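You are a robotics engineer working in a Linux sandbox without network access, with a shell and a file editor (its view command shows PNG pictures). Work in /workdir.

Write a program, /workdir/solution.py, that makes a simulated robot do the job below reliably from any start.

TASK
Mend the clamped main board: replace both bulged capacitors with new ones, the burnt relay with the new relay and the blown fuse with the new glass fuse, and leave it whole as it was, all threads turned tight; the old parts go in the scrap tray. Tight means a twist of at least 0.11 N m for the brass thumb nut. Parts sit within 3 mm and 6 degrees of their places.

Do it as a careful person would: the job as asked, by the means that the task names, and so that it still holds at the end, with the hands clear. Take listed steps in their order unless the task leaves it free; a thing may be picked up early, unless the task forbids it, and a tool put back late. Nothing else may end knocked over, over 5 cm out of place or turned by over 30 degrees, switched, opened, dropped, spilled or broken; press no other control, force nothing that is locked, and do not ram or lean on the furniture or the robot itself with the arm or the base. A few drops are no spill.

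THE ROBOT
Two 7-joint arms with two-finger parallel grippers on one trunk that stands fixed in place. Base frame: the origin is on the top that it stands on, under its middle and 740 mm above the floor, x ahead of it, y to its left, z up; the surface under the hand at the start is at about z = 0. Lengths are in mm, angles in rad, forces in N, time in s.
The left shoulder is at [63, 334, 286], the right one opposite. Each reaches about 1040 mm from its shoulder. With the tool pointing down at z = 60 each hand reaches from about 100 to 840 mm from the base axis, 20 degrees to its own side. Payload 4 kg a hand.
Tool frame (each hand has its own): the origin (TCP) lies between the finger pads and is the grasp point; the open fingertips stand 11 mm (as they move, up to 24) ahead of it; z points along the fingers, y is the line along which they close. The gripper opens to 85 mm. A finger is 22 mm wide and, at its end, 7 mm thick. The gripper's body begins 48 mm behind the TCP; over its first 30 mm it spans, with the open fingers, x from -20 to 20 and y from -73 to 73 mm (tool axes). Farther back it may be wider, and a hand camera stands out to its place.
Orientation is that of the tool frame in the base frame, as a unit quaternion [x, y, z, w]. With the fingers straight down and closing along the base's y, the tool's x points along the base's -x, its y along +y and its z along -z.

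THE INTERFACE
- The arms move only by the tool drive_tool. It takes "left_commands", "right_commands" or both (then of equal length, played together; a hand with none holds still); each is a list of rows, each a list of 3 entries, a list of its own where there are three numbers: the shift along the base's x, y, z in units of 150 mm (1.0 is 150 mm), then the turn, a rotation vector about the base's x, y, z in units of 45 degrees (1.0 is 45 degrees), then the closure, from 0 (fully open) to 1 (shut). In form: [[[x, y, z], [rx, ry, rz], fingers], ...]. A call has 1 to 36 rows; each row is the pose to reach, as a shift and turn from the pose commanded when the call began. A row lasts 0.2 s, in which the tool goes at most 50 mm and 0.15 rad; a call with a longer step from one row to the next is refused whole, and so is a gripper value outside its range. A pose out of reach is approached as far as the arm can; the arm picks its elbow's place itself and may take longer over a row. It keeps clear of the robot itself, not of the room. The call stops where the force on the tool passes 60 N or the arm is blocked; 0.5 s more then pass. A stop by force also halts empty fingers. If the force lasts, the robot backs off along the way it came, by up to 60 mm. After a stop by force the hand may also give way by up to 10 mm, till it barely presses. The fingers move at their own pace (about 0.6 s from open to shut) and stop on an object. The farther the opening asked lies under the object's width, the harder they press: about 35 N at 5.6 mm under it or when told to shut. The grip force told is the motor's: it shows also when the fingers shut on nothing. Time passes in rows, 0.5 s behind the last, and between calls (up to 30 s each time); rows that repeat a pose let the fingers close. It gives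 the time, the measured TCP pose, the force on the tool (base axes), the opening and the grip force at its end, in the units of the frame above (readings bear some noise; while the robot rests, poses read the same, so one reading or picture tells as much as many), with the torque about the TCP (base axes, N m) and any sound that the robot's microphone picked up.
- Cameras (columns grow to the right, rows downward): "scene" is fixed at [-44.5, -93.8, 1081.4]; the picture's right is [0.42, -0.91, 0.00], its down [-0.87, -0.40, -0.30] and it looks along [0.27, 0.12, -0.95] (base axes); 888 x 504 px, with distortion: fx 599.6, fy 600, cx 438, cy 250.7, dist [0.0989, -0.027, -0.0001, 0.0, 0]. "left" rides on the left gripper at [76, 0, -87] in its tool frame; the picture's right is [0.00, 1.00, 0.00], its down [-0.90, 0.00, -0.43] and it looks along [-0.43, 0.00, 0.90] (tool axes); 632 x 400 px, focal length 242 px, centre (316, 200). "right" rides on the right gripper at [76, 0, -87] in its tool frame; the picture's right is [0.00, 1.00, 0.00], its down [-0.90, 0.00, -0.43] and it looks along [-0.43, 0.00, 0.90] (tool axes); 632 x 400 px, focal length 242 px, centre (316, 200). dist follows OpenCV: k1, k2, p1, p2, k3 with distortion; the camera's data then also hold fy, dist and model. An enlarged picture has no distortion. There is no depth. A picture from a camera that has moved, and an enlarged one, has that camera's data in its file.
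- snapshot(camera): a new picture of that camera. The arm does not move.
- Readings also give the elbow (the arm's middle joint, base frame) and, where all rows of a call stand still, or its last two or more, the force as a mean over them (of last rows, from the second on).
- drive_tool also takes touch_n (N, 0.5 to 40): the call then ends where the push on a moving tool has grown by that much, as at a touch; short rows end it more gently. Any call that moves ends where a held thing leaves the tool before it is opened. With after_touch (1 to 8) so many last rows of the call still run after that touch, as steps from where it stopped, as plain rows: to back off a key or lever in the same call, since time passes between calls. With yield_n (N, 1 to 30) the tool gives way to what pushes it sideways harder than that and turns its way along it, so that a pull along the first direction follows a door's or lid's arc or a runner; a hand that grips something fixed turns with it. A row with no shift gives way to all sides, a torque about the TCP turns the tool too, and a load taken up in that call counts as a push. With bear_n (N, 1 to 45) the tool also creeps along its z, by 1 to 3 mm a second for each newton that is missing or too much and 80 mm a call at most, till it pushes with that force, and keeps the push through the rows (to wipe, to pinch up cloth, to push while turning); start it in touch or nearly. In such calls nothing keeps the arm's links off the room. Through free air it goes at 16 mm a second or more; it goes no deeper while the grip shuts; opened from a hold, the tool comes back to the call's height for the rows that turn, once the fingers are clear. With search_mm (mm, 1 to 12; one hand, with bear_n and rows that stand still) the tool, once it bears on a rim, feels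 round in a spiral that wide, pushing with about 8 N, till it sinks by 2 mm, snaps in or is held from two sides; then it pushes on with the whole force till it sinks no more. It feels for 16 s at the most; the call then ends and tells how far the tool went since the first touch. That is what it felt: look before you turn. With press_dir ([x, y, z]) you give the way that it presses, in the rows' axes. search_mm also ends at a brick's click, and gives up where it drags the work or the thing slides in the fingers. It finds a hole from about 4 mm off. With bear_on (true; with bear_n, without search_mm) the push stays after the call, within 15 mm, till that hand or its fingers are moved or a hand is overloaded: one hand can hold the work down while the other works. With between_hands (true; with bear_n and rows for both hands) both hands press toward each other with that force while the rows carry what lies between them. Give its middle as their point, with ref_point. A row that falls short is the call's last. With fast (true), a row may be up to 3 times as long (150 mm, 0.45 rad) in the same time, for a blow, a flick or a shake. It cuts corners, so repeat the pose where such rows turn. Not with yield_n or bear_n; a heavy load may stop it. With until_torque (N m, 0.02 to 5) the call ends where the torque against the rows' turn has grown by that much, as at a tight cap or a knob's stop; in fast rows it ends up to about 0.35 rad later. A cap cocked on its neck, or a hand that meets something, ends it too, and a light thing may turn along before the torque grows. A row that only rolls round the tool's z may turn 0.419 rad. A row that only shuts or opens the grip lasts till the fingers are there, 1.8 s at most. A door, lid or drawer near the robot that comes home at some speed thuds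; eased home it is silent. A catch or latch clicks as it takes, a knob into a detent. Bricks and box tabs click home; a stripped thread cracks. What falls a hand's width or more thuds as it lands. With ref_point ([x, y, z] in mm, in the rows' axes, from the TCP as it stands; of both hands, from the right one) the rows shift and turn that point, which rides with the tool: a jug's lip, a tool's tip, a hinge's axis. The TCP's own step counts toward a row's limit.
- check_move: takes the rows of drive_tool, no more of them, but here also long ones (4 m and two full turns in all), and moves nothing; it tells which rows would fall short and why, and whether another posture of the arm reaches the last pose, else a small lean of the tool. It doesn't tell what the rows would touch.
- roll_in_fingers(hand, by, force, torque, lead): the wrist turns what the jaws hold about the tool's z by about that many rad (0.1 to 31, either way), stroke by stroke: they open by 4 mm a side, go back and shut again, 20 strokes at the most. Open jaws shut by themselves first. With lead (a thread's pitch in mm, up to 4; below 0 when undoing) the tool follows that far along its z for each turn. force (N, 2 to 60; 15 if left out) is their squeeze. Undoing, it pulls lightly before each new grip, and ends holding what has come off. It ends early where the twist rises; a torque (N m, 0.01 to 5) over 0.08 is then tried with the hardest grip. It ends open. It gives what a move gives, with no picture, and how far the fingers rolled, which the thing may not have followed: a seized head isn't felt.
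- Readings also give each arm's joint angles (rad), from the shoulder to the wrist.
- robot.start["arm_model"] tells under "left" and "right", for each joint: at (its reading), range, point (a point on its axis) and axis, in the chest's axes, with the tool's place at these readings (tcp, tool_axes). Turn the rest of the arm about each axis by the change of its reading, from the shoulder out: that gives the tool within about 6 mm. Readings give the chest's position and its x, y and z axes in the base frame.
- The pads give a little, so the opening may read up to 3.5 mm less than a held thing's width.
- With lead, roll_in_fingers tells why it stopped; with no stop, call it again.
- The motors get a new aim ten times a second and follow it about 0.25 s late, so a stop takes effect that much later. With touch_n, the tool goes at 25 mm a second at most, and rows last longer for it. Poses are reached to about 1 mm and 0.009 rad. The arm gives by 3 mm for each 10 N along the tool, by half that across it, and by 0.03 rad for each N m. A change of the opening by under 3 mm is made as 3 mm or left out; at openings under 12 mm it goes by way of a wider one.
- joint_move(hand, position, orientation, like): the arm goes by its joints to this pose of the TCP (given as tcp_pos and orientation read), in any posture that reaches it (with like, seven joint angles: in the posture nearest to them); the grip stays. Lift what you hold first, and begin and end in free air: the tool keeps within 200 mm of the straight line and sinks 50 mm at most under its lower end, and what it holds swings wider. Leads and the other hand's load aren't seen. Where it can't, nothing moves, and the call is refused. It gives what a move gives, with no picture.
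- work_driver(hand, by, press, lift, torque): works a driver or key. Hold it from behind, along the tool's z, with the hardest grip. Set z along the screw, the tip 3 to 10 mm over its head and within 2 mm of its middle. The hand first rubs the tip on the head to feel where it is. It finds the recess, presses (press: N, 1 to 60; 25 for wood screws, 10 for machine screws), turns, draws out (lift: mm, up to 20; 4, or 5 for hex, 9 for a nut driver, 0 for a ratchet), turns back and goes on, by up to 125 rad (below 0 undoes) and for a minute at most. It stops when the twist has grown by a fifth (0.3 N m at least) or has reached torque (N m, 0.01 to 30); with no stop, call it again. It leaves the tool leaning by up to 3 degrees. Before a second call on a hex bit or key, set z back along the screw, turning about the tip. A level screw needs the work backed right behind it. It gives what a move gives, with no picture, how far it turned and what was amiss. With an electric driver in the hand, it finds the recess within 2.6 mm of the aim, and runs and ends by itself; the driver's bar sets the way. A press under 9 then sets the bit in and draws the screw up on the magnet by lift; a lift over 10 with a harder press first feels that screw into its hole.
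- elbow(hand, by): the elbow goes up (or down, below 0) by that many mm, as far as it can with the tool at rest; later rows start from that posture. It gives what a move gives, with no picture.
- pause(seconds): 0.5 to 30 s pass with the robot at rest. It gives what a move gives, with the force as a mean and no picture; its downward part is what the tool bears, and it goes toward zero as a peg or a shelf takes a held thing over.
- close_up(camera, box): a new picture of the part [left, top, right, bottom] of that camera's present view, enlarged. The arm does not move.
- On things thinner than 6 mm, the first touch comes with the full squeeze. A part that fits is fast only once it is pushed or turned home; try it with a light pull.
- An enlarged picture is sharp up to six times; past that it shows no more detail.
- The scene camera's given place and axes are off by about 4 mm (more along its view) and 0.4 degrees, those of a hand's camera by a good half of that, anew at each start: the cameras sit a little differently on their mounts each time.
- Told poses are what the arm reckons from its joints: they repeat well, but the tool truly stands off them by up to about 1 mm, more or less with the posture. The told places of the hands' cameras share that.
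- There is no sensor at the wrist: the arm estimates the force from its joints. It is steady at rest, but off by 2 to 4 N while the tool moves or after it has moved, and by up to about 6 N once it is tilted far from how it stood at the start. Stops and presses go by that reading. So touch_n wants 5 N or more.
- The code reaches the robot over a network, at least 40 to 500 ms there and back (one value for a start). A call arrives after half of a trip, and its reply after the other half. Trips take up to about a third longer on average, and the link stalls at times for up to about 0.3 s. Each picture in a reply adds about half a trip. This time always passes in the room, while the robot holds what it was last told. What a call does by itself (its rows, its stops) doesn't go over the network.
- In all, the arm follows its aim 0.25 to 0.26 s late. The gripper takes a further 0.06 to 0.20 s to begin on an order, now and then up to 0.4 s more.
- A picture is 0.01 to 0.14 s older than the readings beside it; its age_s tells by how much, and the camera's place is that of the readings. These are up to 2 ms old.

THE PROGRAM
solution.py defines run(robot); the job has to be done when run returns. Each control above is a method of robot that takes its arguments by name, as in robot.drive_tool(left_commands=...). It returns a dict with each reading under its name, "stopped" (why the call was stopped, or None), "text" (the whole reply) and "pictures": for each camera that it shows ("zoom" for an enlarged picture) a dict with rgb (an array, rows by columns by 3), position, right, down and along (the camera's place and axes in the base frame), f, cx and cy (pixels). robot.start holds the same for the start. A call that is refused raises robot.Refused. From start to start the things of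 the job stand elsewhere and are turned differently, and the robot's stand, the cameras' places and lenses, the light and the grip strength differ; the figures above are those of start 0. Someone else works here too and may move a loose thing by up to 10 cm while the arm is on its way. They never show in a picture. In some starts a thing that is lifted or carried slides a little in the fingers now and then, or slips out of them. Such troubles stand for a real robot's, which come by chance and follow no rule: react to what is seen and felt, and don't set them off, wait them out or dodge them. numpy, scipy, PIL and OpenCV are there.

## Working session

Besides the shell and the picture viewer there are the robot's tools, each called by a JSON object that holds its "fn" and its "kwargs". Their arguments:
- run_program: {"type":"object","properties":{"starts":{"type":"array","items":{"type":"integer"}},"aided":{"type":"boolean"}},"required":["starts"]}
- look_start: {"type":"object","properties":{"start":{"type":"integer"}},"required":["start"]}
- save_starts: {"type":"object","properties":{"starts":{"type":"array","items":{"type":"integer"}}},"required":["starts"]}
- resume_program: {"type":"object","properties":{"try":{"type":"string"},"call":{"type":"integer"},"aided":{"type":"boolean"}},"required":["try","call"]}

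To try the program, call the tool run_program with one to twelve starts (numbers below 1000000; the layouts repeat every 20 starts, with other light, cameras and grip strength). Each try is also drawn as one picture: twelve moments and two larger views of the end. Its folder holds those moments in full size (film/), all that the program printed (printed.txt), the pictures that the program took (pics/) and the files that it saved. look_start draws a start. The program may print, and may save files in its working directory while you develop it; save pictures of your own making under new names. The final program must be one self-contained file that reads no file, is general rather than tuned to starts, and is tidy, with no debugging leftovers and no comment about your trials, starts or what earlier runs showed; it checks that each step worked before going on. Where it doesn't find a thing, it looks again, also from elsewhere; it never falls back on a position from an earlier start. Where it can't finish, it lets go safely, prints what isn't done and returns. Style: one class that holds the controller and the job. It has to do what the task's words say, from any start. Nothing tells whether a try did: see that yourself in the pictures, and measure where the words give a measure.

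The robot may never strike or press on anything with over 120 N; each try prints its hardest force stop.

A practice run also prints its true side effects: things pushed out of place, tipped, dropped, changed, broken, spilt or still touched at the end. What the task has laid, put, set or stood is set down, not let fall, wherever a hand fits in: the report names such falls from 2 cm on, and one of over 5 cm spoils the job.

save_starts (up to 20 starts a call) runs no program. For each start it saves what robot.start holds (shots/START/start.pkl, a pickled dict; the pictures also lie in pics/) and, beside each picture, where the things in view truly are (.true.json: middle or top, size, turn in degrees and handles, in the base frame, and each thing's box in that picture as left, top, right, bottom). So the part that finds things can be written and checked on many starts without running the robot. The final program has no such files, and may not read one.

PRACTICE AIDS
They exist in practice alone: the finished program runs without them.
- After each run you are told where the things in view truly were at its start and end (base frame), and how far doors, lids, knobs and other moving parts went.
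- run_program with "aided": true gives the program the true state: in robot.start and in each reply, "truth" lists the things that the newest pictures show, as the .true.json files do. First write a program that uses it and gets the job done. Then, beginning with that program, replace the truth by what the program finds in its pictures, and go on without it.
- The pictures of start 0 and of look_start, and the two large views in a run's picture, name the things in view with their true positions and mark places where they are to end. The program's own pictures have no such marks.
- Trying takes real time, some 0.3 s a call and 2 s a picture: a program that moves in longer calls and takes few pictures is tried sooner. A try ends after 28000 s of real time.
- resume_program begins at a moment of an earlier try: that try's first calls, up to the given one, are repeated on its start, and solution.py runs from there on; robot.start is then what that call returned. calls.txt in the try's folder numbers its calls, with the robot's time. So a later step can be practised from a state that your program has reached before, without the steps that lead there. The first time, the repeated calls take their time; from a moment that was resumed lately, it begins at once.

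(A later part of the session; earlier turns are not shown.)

```bash
cd /workdir && cat src/p0_head.py src/p4_job.py
```

```text
"""Mend the clamped main board with two arms and their hand cameras.

Lengths are in mm, forces in N. A pose is a 4 x 4 matrix in the base frame.
The board's frame lies on the bench under the middle of the shield cover, with y along the cover.
A part's frame lies in the middle of its underside, with z up and its stripe or triangle toward -x.
"""
from contextlib import suppress
from functools import partial
from itertools import islice, product

import cv2
import numpy as np
from scipy.optimize import least_squares
from scipy.spatial import ConvexHull
from scipy.spatial.transform import Rotation

LEFT, RIGHT = "left", "right"
OTHER = {LEFT: RIGHT, RIGHT: LEFT}
ACROSS, UP = np.eye(3)[1:]  # in a tool's frame the fingers close along the first
DOWN = np.diag([-1.0, 1.0, -1.0, 1.0])
RESTING = (0.1, 0.0, 1.55, 0.0, 1.49)  # joints 2 to 6 of an arm that waits
FAR = 40.0  # gaps wider than this all count the same

# The board's drawing, in the board's frame.
BOARD_TOP = 35.5
COVER_TOP = 83.3
STUD_TOP = 90.0
STUDS = (89.0, -89.0)
CAPACITOR_SOCKETS = (54.0, 18.0, -18.0)
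RELAY_SOCKET = -54.0
FUSE_SEAT = (-49.0, 0.0, 46.0)
SPARE_FUSE = (-84.0, 0.0, 31.0)  # in the foam's frame
FUSE_RINGS = (0.1, 6.35, 25.65, 31.9)  # where its caps begin and end
THREAD_PITCH = 0.8
THREAD_LENGTH = 25.0  # rad: a nut needs more than this to come off its stud, or to get down to the cover
TIGHT = 0.2  # N m
COLLAR = (6.75, 4.0)  # radius and height of the nut's foot
COVER_LIFT, COVER_SLIDE = 13.0, 210.0  # the cover's ends are open, so just over the studs it can slide off

# Half extents along x and y, corner radius and height of each part's body.
BODIES = {
    "capacitor": (11.0, 11.0, 11.0, 40.0),
    "relay": (14.0, 7.0, 0.0, 26.0),
    "fuse": (3.15, 3.15, 3.15, 32.0),
    "nut": (9.2, 9.2, 9.2, 14.0),
    "cover": (26.0, 102.0, 0.0, 47.5),
    "tray": (75.0, 60.0, 12.0, 28.0),
    "foam": (108.5, 26.5, 0.0, 20.0),
}
PINS = {"capacitor": ((-5, 0), (5, 0)), "relay": ((-8, -4), (-8, 4), (8, 0))}
HOLES = {"capacitor": (3.0, 3.0), "relay": (4.6, 2.4)}
PIN_LENGTH = 6.0
DISC = (9.0, 40.3)  # radius and height of the metal top of a capacitor
FOOT_GRIP = {"capacitor": 14.0, "relay": 10.0}  # how much of a body the fingers cover from below
TOP_GRIP = {"capacitor": 20.0, "relay": 13.0, "nut": 11.5, "cover": 20.0}  # and from above
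SLIDES = (0, 7, -7, 10, -10, 13, -13, 16, -16)  # how far off its middle a loose part may be gripped
NUTS = ("left nut", "right nut")
REPLACEMENTS = {"first bulged capacitor": "first new capacitor", "second bulged capacitor": "second new capacitor",
                "burnt relay": "new relay", "blown fuse": "new fuse"}
HOVER = 55.0
SEEN, GLIMPSED = 0.26, 0.15  # the share of its edges that a thing has to show in the open, and between the fingers
OFFSETS = np.array([(0, 0, 0), (0, 0, 0), (0, 1, 0), (0, -1, 0), (1, 0, 0), (-1, 0, 0), (1, 1, 0), (-1, -1, 0), (1, -1, 0),
                    (-1, 1, 0)], float)  # tried in turn where a part misses its place
DOT_PITCH = np.array([6.667, 6.643])  # of the 6 x 21 dots on the cover

# Each colour's hue among log(red / green) and log(blue / green), the hue's spread, the saturations where the colour
# begins and is full, and the share of these that glare takes away.
COLOURS = {"board": (-43, 0, 0.08, 0.25, 0), "foam": (17, 0, 0.1, 0.2, 0), "tray": (-1, 0, 0.35, 0.6, 0.3),
           "capacitor": (110, 0, 0.16, 0.34, 0), "relay": (-75, 8, 0.2, 0.45, 0.55), "nut": (-76, 3, 0.12, 0.34, 0.3)}

# The board seen from above: colour, height, then x from, x to, y from, y to and weight of each patch.
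BOARD_PATTERN = [
    ("board", 36, [(-85, 168, -132, 132, -1), (-65, 148, -112, 112, 1), (-30, 30, -104, 104, 0)]),
    ("board", 83, [(-45, 45, -100, 100, 1), (-26, 26, -100, 100, -2)]),
    ("nut", 95, [(-8, 8, 81, 97, 10), (-8, 8, -97, -81, 10)]),
]

LEAFLET = (210.0, 298.0, 27.0)  # half its width, the length of its face and how far that leans back
LAMP = (90, 310, -610, -490, 765, 1200)
PLATE = (-64, 145, -136, 117, 27, 36)  # the board itself stands out over its clamp

# What stands fixed round the board: x from, x to, y from, y to, height.
FIXTURES = {
    "board": [(-20, 100, -136, 117, 36), (-20, 100, -144, -135, 40), (-20, 100, 116, 125, 40),
              (-20, 100, -162, 143, 7), (-11, -3, -156, 137, 10), (81, 89, -156, 137, 10), (-59, -48, -122, -90, 47),
              (36, 143, -130, 105, 40), (52, 143, -130, 105, 54)],
    "tall parts": [(68, 142, -122, 97, 98)],
    "clips": [(-56, -42, -18, -10, 50), (-56, -42, 10, 18, 50)],
    "walls": [(435, 900, -900, 1500, 2000), (-900, 900, -900, -610, 2000)],
    "next bench": [(-100, 435, 395, 700, 90), (225, 435, 375, 900, 275), (-300, 435, 640, 1500, 330)],
}


def pose(place=(0, 0, 0), axes=np.eye(3)):
    frame = np.eye(4)
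    frame[:3, :3], frame[:3, 3] = axes, place
    return frame


def shift(x=0.0, y=0.0, z=0.0):
    return pose((x, y, z))


def turn(axis, degrees):
    frame = np.eye(4)
    i, j = {"x": (1, 2), "y": (2, 0), "z": (0, 1)}[axis]
    cos, sin = np.cos(np.radians(degrees)), np.sin(np.radians(degrees))
    frame[i, i], frame[i, j], frame[j, i], frame[j, j] = cos, -sin, sin, cos
    return frame


def twist(six):
    """The pose (or stack of poses) that is shifted by three numbers and turned by three more."""
    six = np.asarray(six, float)
    frames = np.tile(np.eye(4), six.shape[:-1] + (1, 1))
    frames[..., :3, :3], frames[..., :3, 3] = Rotation.from_rotvec(six[..., 3:]).as_matrix(), six[..., :3]
    return frames


def inverse(frame):
    return np.linalg.inv(frame)


def carry(frame, points):
    """Points of a frame (or of a stack of frames) in the frame's parent."""
    return np.asarray(points, float) @ np.swapaxes(frame[..., :3, :3], -1, -2) + (
        frame[:3, 3] if frame.ndim == 2 else frame[..., None, :3, 3])


def difference(start, goal):
    """The shift and the rotation vector that lead from one pose (or stack of poses) to another."""
    rotation = goal[..., :3, :3] @ np.swapaxes(start[..., :3, :3], -1, -2)
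    return goal[..., :3, 3] - start[..., :3, 3], Rotation.from_matrix(rotation).as_rotvec()


def norm(vectors):
    return np.linalg.norm(vectors, axis=-1)


def unit(vectors):
    return vectors / np.maximum(norm(vectors), 1e-9)[..., None]


def solid(frame, x0, x1, y0, y1, z0, z1, radius=0.0):
    """A box in a frame, its upright edges rounded by the radius."""
    half = np.array([(x1 - x0) / 2 - radius, (y1 - y0) / 2 - radius, (z1 - z0) / 2])
    return frame @ shift((x0 + x1) / 2, (y0 + y1) / 2, (z0 + z1) / 2), half, radius


def raised(tool, height):
    """A tool's pose drawn back as nearly upward as it can be without sweeping a finger sideways."""
    return shift(*height * unit(UP - tool[2, 1] * tool[:3, 1])) @ tool


def fingertip(width):
    """How far the fingertips stand ahead of the TCP at this opening."""
    return 23.7 - 0.9 * (57.2 - np.sqrt(57.2 ** 2 - (width / 2 - 4.7) ** 2))


def sample(image, pixels):
    """An image's values at a grid of pixels; zero outside."""
    pixels = np.clip(pixels, -9, 9000).astype(np.float32)
    return cv2.remap(image, pixels[..., 0], pixels[..., 1], cv2.INTER_LINEAR)


def blur(image, radius):
    return cv2.GaussianBlur(image, (0, 0), radius)


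def lattice(xs, ys, z=0.0):
    return np.stack(np.broadcast_arrays(np.asarray(xs, float)[:, None], ys, z), axis=-1)


def heading_of(frame):
    return np.degrees(np.arctan2(frame[1, 0], frame[0, 0]))


def kind_of(name):
    return name.split()[-1]


def has_colour(name):
    return kind_of(name) in COLOURS and name != "burnt relay"


def middle_of(name, frame):
    return carry(frame, (0, 0, BODIES[kind_of(name)][3] / 2))


def corners_of(name, frame, spare=0.0):
    half_x, half_y, _, height = BODIES[kind_of(name)]
    return carry(frame, rings(half_x + spare, half_y + spare, 0, -spare, height + spare))


def extent(name, frame, direction, pins=True):
    """Where a part begins and ends along a direction."""
    middle, half = direction @ middle_of(name, frame), width_of(name, frame, direction) / 2
    tips = [direction @ carry(frame, (x, y, -PIN_LENGTH)) for x, y in PINS.get(kind_of(name), ()) if pins]
    return np.array([min([middle - half, *tips]), max([middle + half, *tips])])


def lowest(name, frame, pins=True):
    return extent(name, frame, UP, pins)[0]


def width_of(name, frame, direction):
    """How wide a part's body is along a direction."""
    half_x, half_y, radius, height = BODIES[kind_of(name)]
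    x, y, z = np.abs(direction @ frame[:3, :3])
    return 2 * ((half_x - radius) * x + (half_y - radius) * y + radius * np.hypot(x, y)) + height * z


def squared(name, frame, direction):
    """A part turned about its middle by the least that lays a face, or its round side, square to a direction."""
    half_x, _, radius, _ = BODIES[kind_of(name)]
    local = direction @ frame[:3, :3]
    if radius == half_x and abs(local[2]) < 0.75:
        normal = unit(local * (1, 1, 0))
    else:
        normal = np.sign(local) * (np.abs(local) == np.abs(local).max())
    rotation = Rotation.align_vectors([direction], [frame[:3, :3] @ normal])[0].as_matrix()
    middle = middle_of(name, frame)
    return pose(middle, rotation) @ shift(*-middle) @ frame


def rings(half_x, half_y, radius, *heights):
    """The corners of a rounded rectangle at some heights."""
    angles = np.radians(np.arange(5, 360, 10))
    around = np.c_[np.cos(angles), np.sin(angles)]
    ring = np.unique(np.sign(around) * (half_x - radius, half_y - radius) + radius * around, axis=0)
    return np.array([(*corner, z) for z in heights for corner in ring])


def hull_edges(corners, tinted=1):
    """The edges of a convex piece: both ends, the normals to the left and right, and how each edge shows."""
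    hull, edges = ConvexHull(corners), []
    for face, (vertices, neighbours) in enumerate(zip(hull.simplices, hull.neighbors)):
        for opposite, neighbour in enumerate(neighbours):
            left, right = hull.equations[[face, neighbour], :3]
            ends = corners[np.delete(vertices, opposite)]
            if neighbour > face and left @ right < 0.9999:
                start, end = ends if np.cross(left, right) @ (ends[1] - ends[0]) > 0 else ends[::-1]
                edges.append((*start, *end, *left, *right, 0.5 * (left @ right < 0.8), tinted, 0))
    return edges


def mark_edges(loops, surface, tinted=1):
    """The same for marks on a surface. Their outlines run with the thing's colour on the left."""
    edges = []
    for loop in loops:
        points, normals = surface(*np.transpose(loop).astype(float))
        edges += [(*start, *end, *normal, *normal, 1, 0, tinted)
                  for start, end, normal in zip(points, np.roll(points, -1, axis=0), normals)]
    return edges


def end_face(height, facing=1):
    return lambda x, y: (np.c_[x, facing * y, 0 * x + height], np.outer(1 + 0 * x, facing * UP))


def sleeve(radius):
    """A cylinder's side, by height and by arc from its -x side."""
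    def surface(z, arc):
        normals = np.c_[-np.cos(arc / radius), np.sin(arc / radius), 0 * z]
        return radius * normals + np.outer(z, UP), normals
    return surface


def oblong(x0, x1, y0, y1, pieces=1):
    return np.r_[np.linspace((x0, y0), (x0, y1), pieces + 1), np.linspace((x1, y1), (x1, y0), pieces + 1)]


def circle(radius, step=15):
    angles = np.radians(np.arange(0, 360, step))
    return radius * np.c_[np.cos(angles), -np.sin(angles)]


def patches(surface, us, vs, white):
    """Points of a surface, their normals and how much white print each has."""
    u, v, _ = lattice(us, vs).reshape(-1, 3).T
    return np.c_[(*surface(u, v), white(u, v))]


def wireframe(step, body, *details):
    """A thing's edges cut into short bits (middle, stride, and on as for an edge): the plain body's, then all."""
    bits = []
    for edges in (body, body + sum(details, [])):
        edges = np.array(edges)
        counts = np.ceil(norm(edges[:, 3:6] - edges[:, :3]) / step).astype(int)
        shares = np.concatenate([np.arange(count) + 0.5 for count in counts])[:, None]
        edges[:, 3:6] = (edges[:, 3:6] - edges[:, :3]) / counts[:, None]
        edges = np.repeat(edges, counts, axis=0)
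        edges[:, :3] += shares * edges[:, 3:6]
        bits.append(edges.astype(np.float32))
    return bits


WIREFRAMES = {
    "capacitor": wireframe(
        2, hull_edges(np.vstack([rings(11, 11, 11, 0.6, 39.4), rings(10.4, 10.4, 10.4, 0, 40)])),
        *(hull_edges(rings(0.6, 0.6, 0.6, -5.7, -0.2)[::5] + (x, y, 0), 0) for x, y in PINS["capacitor"]),
        mark_edges([circle(DISC[0])], end_face(DISC[1])),
        mark_edges([oblong(-7, 7, -0.25, 0.25), oblong(-0.25, 0.25, -7, 7)], end_face(DISC[1]), 0),
        mark_edges([oblong(0.8, 39.2, -6.3, 6.3, 5)], sleeve(11))),
    "relay": wireframe(
        2, hull_edges(rings(13.8, 6.8, 0, 0.2, 25.8)),
        *(hull_edges(rings(1.6, 0.5, 0, -5.4, -0.2) + (x, y, 0), 0) for x, y in PINS["relay"]),
        mark_edges([[(-11, 0), (-4.8, 4.1), (-4.8, -4.1)]], end_face(26))),
    "nut": wireframe(
        2, hull_edges(rings(9.25, 9.25, 9.25, COLLAR[1], 14)) + hull_edges(rings(*[COLLAR[0]] * 3, 0, 3.8), 0),
        mark_edges([circle(2.8, 30)], end_face(14), 0), mark_edges([circle(2.8, 30)], end_face(0, -1), 0)),
    "fuse": wireframe(2, hull_edges(rings(3, 3, 3, 0, 32), 0)),
    "tray": wireframe(6, hull_edges(rings(75, 60, 12, 0, 28))),
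    "foam": wireframe(6, hull_edges(rings(108.5, 26.5, 0, 0, 20))),
}
SLEEVE = patches(sleeve(11), np.arange(7, 34, 3), np.arange(-34, 35), lambda _, arc: np.interp(
    np.abs(arc), (0, 2, 5.5, 7, 15.5, 17, 19.4, 21), (0.6, 1, 1, 0, 0, 0.45, 0.45, 0)))  # the stripe and the rating

# The ways that each plain body can rest, and the turns about its middle that change little but its details.
RESTS = {"capacitor": (0, 90), "relay": (0, 90), "nut": (0, 90, 180), "fuse": (90,), "tray": (0,), "foam": (0,)}
LIKENESSES = {
    "capacitor": [turn("x", tilt) @ turn("z", roll) for tilt in (0, 180) for roll in range(0, 360, 3)],
    "relay": [turn("y", tilt) @ turn("z", roll) for tilt in range(0, 360, 90) for roll in (0, 180)],
    "nut": [np.eye(4), shift(z=COLLAR[1]) @ turn("x", 180)],
}


class NoWay(RuntimeError):
    """No collision-free way was found, and nothing has been touched."""


class Mender:
    def __init__(self, robot):
        self.robot = robot
        self.now = dict(robot.start)
        self.random = np.random.default_rng(0)
        self.arms = {hand: self.read_arm(hand) for hand in OTHER}
        self.aim = {hand: self.tool(hand) for hand in OTHER}
        self.closure = {hand: 0.0 for hand in OTHER}
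        self.held = {hand: None for hand in OTHER}  # name, and pose in the tool's frame
        self.grip_width = {hand: 0.0 for hand in OTHER}
        self.mount = {hand: inverse(self.tool(hand)) @ self.told_camera(robot.start["pictures"][hand])
                      for hand in OTHER}
        self.mount_error = {hand: np.eye(4) for hand in OTHER}
< truncated lines 345-458 >
...h suppress(NoWay):
                return self.approach(RIGHT, options, 30, skip)[1], stroke
        raise RuntimeError(f"the right hand has no room to turn the {name}")

    def spin(self, angle, follow=True, **options):
        """Turns the right hand anticlockwise, seen from above, and lets it follow the thread."""
        rise = THREAD_PITCH * angle / (2 * np.pi) * follow
        self.play(RIGHT, rise * UP, angle * UP, int(np.ceil(abs(angle) / 0.23)), **options)

    def comes_away(self):
        """Pulls lightly at what the right hand holds, and goes back if that stays fast."""
        aim, height = self.aim[RIGHT], self.height(RIGHT)
        self.drive(RIGHT, shift(z=height + 4.5 - aim[2, 3]) @ aim, pace=3, dwell=1)
        if self.height(RIGHT) - height > 3:
            return True
        self.drive(RIGHT, shift(z=max(0, height - aim[2, 3] - 1.5)) @ aim)
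        return False

    def get_round_nut(self, name, sense):
        """Brings the open right fingers round a nut on its stud; returns the stroke that they can make."""
        self.work_with(RIGHT)
        self.set_fingers(RIGHT, 30)
        tool, stroke = self.over_stud(name, self.top_grips(name, self.things[name])[0][1], sense)
        self.drive(RIGHT, tool, pace=5, touch_n=12)
        return stroke

    def unscrew(self, name):
        stroke, start = self.get_round_nut(name, 1), self.things[name]
        for turned in np.arange(stroke, 75, stroke):
            self.close_on(RIGHT, name, shift(z=(turned - stroke) * THREAD_PITCH / (2 * np.pi)) @ start)
            self.spin(stroke)
            if turned > THREAD_LENGTH and self.comes_away():
                self.fitted.remove(name)
                return self.move_by(RIGHT, z=8)
            self.let_go(RIGHT)
            self.set_fingers(RIGHT, 28)
            self.spin(-stroke, follow=False)
        raise RuntimeError(f"the {name} does not come off")

    def hold_upright(self, name):
        """Gets a loose nut into the right hand, top up; one that lies otherwise is stood up on the bench first."""
        for _ in range(5):
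            hand = self.get_hold_of(name, [RIGHT])
            if self.held[hand][1][2, 2] < -0.98:
                return
            self.put(hand, self.layings(hand, self.clear_spots(hand, [hand], slice(0, 150, 4)),
                                        lambda frame: np.degrees(np.arccos(np.clip(frame[2, 2], -1, 1))) / 5))
            self.astray.add(name)
        raise RuntimeError(f"the {name} will not stand upright")

    def take_nut_off(self, name):
        if name in self.fitted:
            self.unscrew(name)
        self.hold_upright(name)
        self.put_aside(RIGHT, self.seats[name])

    def start_thread(self, name):
        """Sets the held nut on its stud and turns it till the thread holds it; returns the stroke."""
        on_top = shift(z=STUD_TOP - COVER_TOP) @ self.seats[name]
        for offset in OFFSETS[:7]:
            tool, stroke = self.over_stud(name, self.top_grips(name, on_top)[0][1], -1)
            self.measure_hold(RIGHT)
            nut = tool @ self.held[RIGHT][1]
            tool = shift(*on_top[:3, 3] + offset) @ pose(axes=squared(name, nut, UP)[:3, :3]) @ inverse(nut) @ tool
            self.glide(RIGHT, shift(z=2) @ tool)
            self.move_by(RIGHT, z=-5.5, pace=1, dwell=1)
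            self.spin(-stroke, pivot=self.tool(RIGHT)[:3, :3] @ self.held[RIGHT][1][:3, 3])
            if not self.comes_away():
                return stroke
            self.move_by(RIGHT, z=15)
        self.set_down(RIGHT)
        raise RuntimeError(f"the {name} does not take the thread")

    def put_nut_on(self, name):
        if name not in self.fitted:
            self.hold_upright(name)
            self.wound[name] = self.start_thread(name)
            self.fitted.add(name)
            self.let_go(RIGHT)
            self.set_fingers(RIGHT, 28)
            self.move_by(RIGHT, z=30)
        rest_of_thread = max(0, 1.5 * THREAD_LENGTH - self.wound[name]) * THREAD_PITCH / (2 * np.pi)
        self.things[name] = shift(z=rest_of_thread) @ self.seats[name]
        self.get_round_nut(name, -1)
        for _ in range(4):
            reply = self.call("roll_in_fingers", hand=RIGHT, by=31, force=30, torque=TIGHT, lead=THREAD_PITCH)
            self.wound[name] += reply.get("fingers rolled", 0)
            if reply["stopped"]:
                break
        self.aim[RIGHT], self.closure[RIGHT] = self.tool(RIGHT), 1 - 30 / 85
        self.glide(RIGHT, shift(z=HOVER) @ self.aim[RIGHT])
        if "torque asked for" not in (reply["stopped"] or "") or self.wound[name] < THREAD_LENGTH:
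            raise RuntimeError(f"the {name} is not tight on the cover")
        self.things[name] = self.seats[name]

    # ---------------------------------------------------------------- the cover

    def slide_way(self, grip):
        """Options for the right hand to slide the held cover in over the studs from either end."""
        seated = self.seats["cover"] @ inverse(grip)
        over = shift(z=COVER_LIFT) @ seated
        return [(cost, [shift(*side * COVER_SLIDE * self.board[:3, 1]) @ over, over, seated])
                for cost, side in ((0.0, -1), (3.0, 1))]

    def lift_cover(self):
        """Takes the cover and raises it: just over the studs if it sits on them, else well clear of the board."""
        seated = "cover" in self.fitted
        self.get_hold_of("cover", [RIGHT])
        if not seated and lowest("cover", self.tool(RIGHT) @ self.held[RIGHT][1]) > 25:
            self.glide(RIGHT, shift(z=HOVER) @ self.aim[RIGHT])
        self.measure_hold(RIGHT)
        return seated

    def slide_cover(self, tool):
        self.drive(RIGHT, tool, pace=8, touch_n=12)
        if self.now["stopped"]:
            raise RuntimeError("the cover catches on something")

    def take_cover_off(self):
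        if self.lift_cover():
            outside, over, _ = self.slide_way(self.held[RIGHT][1])[0][1]
            self.glide(RIGHT, over)
            self.slide_cover(outside)
        self.put_aside(RIGHT, self.seats["cover"])

    def put_cover_on(self):
        hand = RIGHT
        self.lift_cover()
        grip = self.held[hand][1]
        outside, over, _ = self.approach(hand, self.slide_way(grip), self.opening(hand) + 12, ["board", "studs"])
        self.measure_hold(hand)
        slid = grip @ inverse(self.held[hand][1])
        self.glide(hand, outside @ slid)
        self.slide_cover(over @ slid)
        for offset in OFFSETS:
            self.measure_hold(hand)
            tool = shift(*offset) @ self.seats["cover"] @ inverse(self.held[hand][1])
            self.glide(hand, shift(z=9) @ tool)
            self.move_by(hand, z=-10.5, pace=1.5, dwell=1, touch_n=12)
            if self.height(hand) < tool[2, 3] + 1.5:
                self.fitted.add("cover")
                return self.release(hand, self.opening(hand) + 14, self.seats["cover"])
            self.glide(hand, shift(z=COVER_LIFT) @ tool)
        raise RuntimeError("the cover does not go over the studs")

    # ---------------------------------------------------------------- the parts

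    def press_home(self, hand, tool, wiggle):
        """Pushes the held part down to where the tool has this pose; tells whether it snapped in.

        While the push is still light, the hand wiggles along the line on which it closes, so that pins find their holes.
        """
        def aim_past_touch(depth, **options):
            self.move_by(hand, z=self.height(hand) - depth - self.aim[hand][2, 3], **options)

        widths = np.interp(np.arange(30), (0, 15, 24, 27), (wiggle, wiggle, wiggle / 2, 0))
        sway = np.outer(widths * np.sin(np.arange(1, 31) * np.pi / 5), unit(tool[:3, 1] * (1, 1, 0)))
        self.glide(hand, shift(z=10) @ tool)
        self.move_by(hand, z=-7.5, pace=1, dwell=1)
        aim_past_touch(-0.5)
        self.play(hand, -3.5 * UP, np.zeros(3), 28, 2, sway=sway)
        snapped = self.heard("snap")
        for push in (5.5, 7.0, 8.5, 8.5, 8.5):
            height = self.height(hand)
            aim_past_touch(push, pace=0.7, dwell=2)
            snapped |= self.heard("snap")
            if push > 6 and snapped or push > 8 and self.height(hand) > height - 0.7:
                break
        aim_past_touch(0)
        return snapped

    def plug_in(self, name, socket):
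        """Plugs a new capacitor or relay into an empty socket."""
        hand, kind = self.fetch(name, self.seats[socket]), kind_of(name)
        seat, opening = self.bias[hand] @ self.seats[socket], self.grip_width[hand] + 10
        self.work_with(hand)
        for aside in (0, 0, 0.8, -0.8, 0, 1.4, -1.4):
            options = self.from_above([(0.0, seat @ inverse(self.held[hand][1]))])
            planned = self.approach(hand, options, opening, ["board"])[1]
            self.measure_hold(hand)
            tool = self.find_holes(hand, kind, seat) @ shift(y=aside) @ inverse(self.held[hand][1])
            if self.apart(tool, planned) > 20:
                raise RuntimeError(f"the {name} sits otherwise in the fingers than it did")
            self.glide(hand, shift(z=HOVER) @ tool)
            if self.press_home(hand, tool, 2.2):
                self.fitted.add(name)
                return self.release(hand, opening, self.seats[socket])
            self.glide(hand, shift(z=HOVER) @ tool)
        self.set_down(hand)
        raise RuntimeError(f"the {name} does not go into its socket")

    def fetch_fuse(self, name, socket):
        """Gets the new fuse, held at a slant, into a hand that can bring it to the clips; returns that hand."""
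        options = self.from_above(self.fuse_grips(name, self.seats[socket]))
        hands = [hand for hand in (LEFT, RIGHT) if self.effort(hand, options, 15, ["clips"]) < np.inf] or [LEFT, RIGHT]
        for _ in range(3):
            hand = self.holder(name) or self.pick_up(name, hands, [self.fuse_grips]) or self.get_hold_of(name)
            if hand in hands and 0.5 < abs(self.held[hand][1][2, 2]) < 0.85:
                return hand
            self.lay_in_the_open(hand, hands, [self.fuse_grips])
        raise RuntimeError(f"no hand gets the {name} at a slant")

    def clip_in(self, name, socket):
        """Presses the new fuse into the empty clips."""
        hand = self.fetch_fuse(name, socket)
        seat = self.bias[hand] @ self.seats[socket]
        middle = shift(z=BODIES["fuse"][3] / 2)
        for offset in OFFSETS:
            grip = self.held[hand][1] @ middle
            tools = [(abs(roll - 90) / 7, seat @ middle @ turn("y", flip) @ turn("z", roll) @ inverse(grip))
                     for flip in (0, 180) for roll in range(0, 360, 5)]
            tools = [(np.degrees(np.arcsin(abs(tool[2, 1]))) / 7, tool) for _, tool in tools if tool[2, 2] < -0.5]
            planned = self.approach(hand, self.from_above(tools), 15, ["clips"], slack=-1.5)[1]
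            self.measure_hold(hand)
            tool = shift(*offset) @ planned @ grip @ inverse(self.held[hand][1] @ middle)
            self.glide(hand, shift(z=HOVER) @ tool)
            if self.press_home(hand, tool, 0):
                self.fitted.add(name)
                return self.release(hand, 15, self.seats[socket])
            self.glide(hand, shift(z=HOVER) @ tool)
        self.set_down(hand)
        raise RuntimeError(f"the {name} does not go into its clips")

    def fit(self, name, socket):
        """Puts a new part in an old one's place. A capacitor that then shows the wrong side is pulled and turned."""
        kind = kind_of(name)
        if name not in self.things or self.apart(self.things[name], self.seats[socket]) > 0:
            (self.clip_in if kind == "fuse" else self.plug_in)(name, socket)
        if kind == "capacitor" and not self.shows_stripe(name):
            self.things[name] = self.seats[socket] @ turn("z", 180)
            self.get_hold_of(name)
            raise RuntimeError(f"the {name} was in the wrong way round")

    # ---------------------------------------------------------------- the job

    def back_off(self):
        """After a trouble: frees the fingers of what is fast, and draws the hands up."""
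        for hand in OTHER:
            self.aim[hand] = self.tool(hand)
            if self.held[hand] and self.held[hand][0] in self.fitted:
                self.let_go(hand)
            if not self.held[hand] and self.closure[hand] == 1:
                self.set_fingers(hand, self.grip_width[hand] + 10)
            if self.height(hand) < 130:
                self.move_by(hand, z=HOVER, pace=10)

    def set_down(self, hand):
        """Lays what a hand holds on the open bench or, if there is no way there, on what is under it."""
        if self.held[hand]:
            name = self.held[hand][0]
            try:
                if name in (*NUTS, "cover"):
                    self.put_aside(hand, self.seats[name])
                else:
                    self.lay_on(hand, self.clear_spots(hand))
            except NoWay:
                self.move_by(hand, z=-self.height(hand), pace=10, touch_n=8)
                self.release(hand, self.grip_width[hand] + 12)
            self.astray.add(name)

    def attempt(self, step, *arguments):
        """Does a step of the job and tells whether it could. After a trouble it goes on from how things then are.

        After every second trouble, what the hands hold is laid down, so as to be looked at and gripped anew.
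        """
        for tried in range(8):
            try:
                if tried:
                    self.back_off()
                for hand in OTHER if tried in (2, 4, 6) else ():
                    self.set_down(hand)
                step(*arguments)
                return True
            except (RuntimeError, ValueError, self.robot.Refused) as error:
                print(f"Trouble: {error}.")
        return False

    def steps(self):
        """The job's steps in their order: what each does, its method and that method's arguments."""
        yield "find the board, the tray and the new parts", self.set_up
        for nut in NUTS:
            yield f"take the {nut} off", self.take_nut_off, nut
        yield "take the cover off", self.take_cover_off
        yield "find the bulged capacitors", self.find_bulged
        for old, new in REPLACEMENTS.items():
            yield f"put the {old} in the scrap tray", self.scrap, old
            yield f"fit the {new}", self.fit, new, old
        yield "put the cover on", self.put_cover_on
        for nut in NUTS:
            yield f"screw the {nut} tight", self.put_nut_on, nut

    def mend(self):
        to_do = list(self.steps())
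        try:
            while to_do and self.attempt(*to_do[0][1:]):
                to_do.pop(0)
        finally:
            for hand, step in product(OTHER, (self.set_down, self.rest)):
                self.attempt(step, hand)
            print(f"Not done: {'; '.join(step[0] for step in to_do)}." if to_do else "The board is mended.")


def run(robot):
    Mender(robot).mend()
```

```bash
cd /workdir && sed -n 335,362p src/p0_head.py; sed -n 1,100p src/p4_job.py
```

```text
        self.now = dict(robot.start)
        self.random = np.random.default_rng(0)
        self.arms = {hand: self.read_arm(hand) for hand in OTHER}
        self.aim = {hand: self.tool(hand) for hand in OTHER}
        self.closure = {hand: 0.0 for hand in OTHER}
        self.held = {hand: None for hand in OTHER}  # name, and pose in the tool's frame
        self.grip_width = {hand: 0.0 for hand in OTHER}
        self.mount = {hand: inverse(self.tool(hand)) @ self.told_camera(robot.start["pictures"][hand])
                      for hand in OTHER}
        self.mount_error = {hand: np.eye(4) for hand in OTHER}
        self.cast = {camera: self.colour_cast(picture) for camera, picture in robot.start["pictures"].items()}
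        self.board = None
        self.bias = {hand: np.eye(4) for hand in OTHER}  # from the board to where each arm reckons it to be
        self.seats = {}  # where each of the board's parts belongs
        self.things = {}  # the pose of each part that is not in a hand
        self.fitted = set()  # parts that are fast in their places
        self.astray = set()  # parts that have to be looked for
        self.wound = dict.fromkeys(NUTS, 0.0)  # how far each nut has been screwed on again
        self.first_views = []  # of the bench before any small part was moved
        self.missed = {}  # where a hand's camera last failed to make each part out
        self.solids = {
            "bench": [solid(np.eye(4), -2000, 2000, -2000, 2000, -500, 0)],
            "headroom": [solid(np.eye(4), -2000, 2000, -2000, 2000, 950, 2000)],
            "trunk": [solid(np.eye(4), -50, 50, -50, 50, 0, 80, 50),
                      solid(np.eye(4), -120, 83, -26, 26, 66, 108),
                      solid(shift(z=104) @ turn("y", -14), -24, 24, -24, 24, 0, 700, 24),
                      solid(np.eye(4), -320, -20, -120, 120, 640, 950)],
        }

    # ---------------------------------------------------------------- getting to know the bench

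    def furnish(self, cover):
        """Lays the fixtures and the board's own parts out round the seated cover's frame."""
        self.board = board = shift(*cover[:2, 3]) @ turn("z", heading_of(cover))
        for name, boxes in FIXTURES.items():
            self.solids[name] = [solid(board, *box[:4], -20, box[4]) for box in boxes]
        self.solids["board"].append(solid(board, *PLATE))
        self.solids["lamp"] = [solid(board, *LAMP)]
        self.solids["studs"] = [solid(board @ shift(y=y), -5, 5, -5, 5, 0, STUD_TOP, 5) for y in STUDS]
        self.seats = {"cover": board @ shift(z=COVER_TOP - BODIES["cover"][3]),
                      "burnt relay": board @ shift(0, RELAY_SOCKET, BOARD_TOP),
                      "blown fuse": board @ shift(*FUSE_SEAT) @ turn("x", 90) @ shift(z=-BODIES["fuse"][3] / 2)}
        for nut, y in zip(NUTS, STUDS):
            self.seats[nut] = board @ shift(0, y, COVER_TOP)
        for side, y in zip(("left", "middle", "right"), CAPACITOR_SOCKETS):
            self.seats[side + " capacitor"] = board @ shift(0, y, BOARD_TOP)
        self.things.update(self.seats)
        self.fitted.update(self.seats)

    def find_board(self):
        """Finds the board and the leaflet without going near them; returns the views that showed them."""
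        views = [self.view_of(camera, picture) for camera, picture in self.robot.start["pictures"].items()]
        for _ in range(4):
            for guess in self.board_guesses(views)[:4]:
                guess = guess @ shift(z=COVER_TOP - BODIES["cover"][3])
                for camera in (RIGHT, "scene", LEFT):
                    cover = self.cover_in(self.enlarge(camera, corners_of("cover", guess, 15)), guess, 50)
                    if cover is not None:
                        self.furnish(guess if self.apart(cover, guess) > 25 else cover)
                        self.place_leaflet(views)
                        return views
            for hand in OTHER:
                self.glide(hand, shift(-60, 0, 25) @ self.aim[hand])
            views = [self.look(camera) for camera in (RIGHT, "scene", LEFT)]
        raise RuntimeError("the board is nowhere to be seen")

    def study_cover(self, hand):
        """Calibrates a hand's camera on the cover's dots; returns the cover's frame and some wide views."""
        self.work_with(hand)
        cover, sightings, views = self.seats["cover"], [], []
        for heading in (0, 90, -90, 180, 45, -45):
            headings = heading + heading_of(cover) + np.array([0, 20, -20])
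            if len(sightings) < 3 and self.view_from(hand, carry(cover, (0, 0, 48)), 200, headings, (14, 24, 4)):
                view = self.enlarge(hand, corners_of("cover", cover), 1.05)
                dots = self.read_dots(view, cover)
                if dots and len(dots[0]) > 110:
                    sightings.append((view, dots))
                    cover = self.calibrate(hand, sightings, cover)
                    views.append(self.look(hand))
        if len(sightings) < 2:
            raise RuntimeError(f"the {hand} camera gets no good sight of the cover")
        return cover, views

    def find_spare_fuse(self):
        """The new fuse is clipped on that end of the foam which shows less of the foam's colour."""
        self.search("foam")
        ends = [self.things["foam"] @ turn("z", heading) @ shift(*SPARE_FUSE) for heading in (0, 180)]
        views = [self.look(RIGHT), self.look("scene")]
        pink = [np.max([sample(self.coloured(view["tones"], "foam"),
                               self.project(view, carry(end, lattice([-2, 0, 2], np.arange(-15, 16)))))
                        for view in views], axis=0).mean() for end in ends]
        end = ends[np.argmin(pink)]
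        self.things["new fuse"] = end @ turn("x", 90) @ shift(z=-BODIES["fuse"][3] / 2)
        self.fitted.add("new fuse")
        self.solids["spare clips"] = [solid(end, -7, 7, y, y + 8, -11, 4) for y in (-18, 10)]

    def set_up(self):
        views, boards = self.find_board(), {}
        for hand in (LEFT, RIGHT):
            cover, seen = self.study_cover(hand)
            views += seen
            self.furnish(cover)
            boards[hand] = self.board
        self.bias = {hand: board @ inverse(self.board) for hand, board in boards.items()}
        self.place_leaflet(views)
        self.first_views = views
        self.search("tray")
        self.find_spare_fuse()
        for name in REPLACEMENTS.values():
            if name not in self.things:
                self.search(name)

    # ---------------------------------------------------------------- the nuts

    def over_stud(self, name, tool, sense):
        """Brings the right hand over a nut's grip, in a posture that allows long strokes; returns grip and stroke."""
        skip = [name, "studs", "cover"]
        for stroke in (5.2, 4.2, 3.0, 1.8):
            options = []
            for heading in range(0, 360, 40):
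                first = tool @ turn("z", heading)
                turns = [first @ turn("z", -sense * np.degrees(stroke) * share) for share in (0.25, 0.5, 0.75, 1)]
                options.append((0.0, [shift(z=30) @ first, first, *turns]))
            with suppress(NoWay):
                return self.approach(RIGHT, options, 30, skip)[1], stroke
        raise RuntimeError(f"the right hand has no room to turn the {name}")

    def spin(self, angle, follow=True, **options):
```

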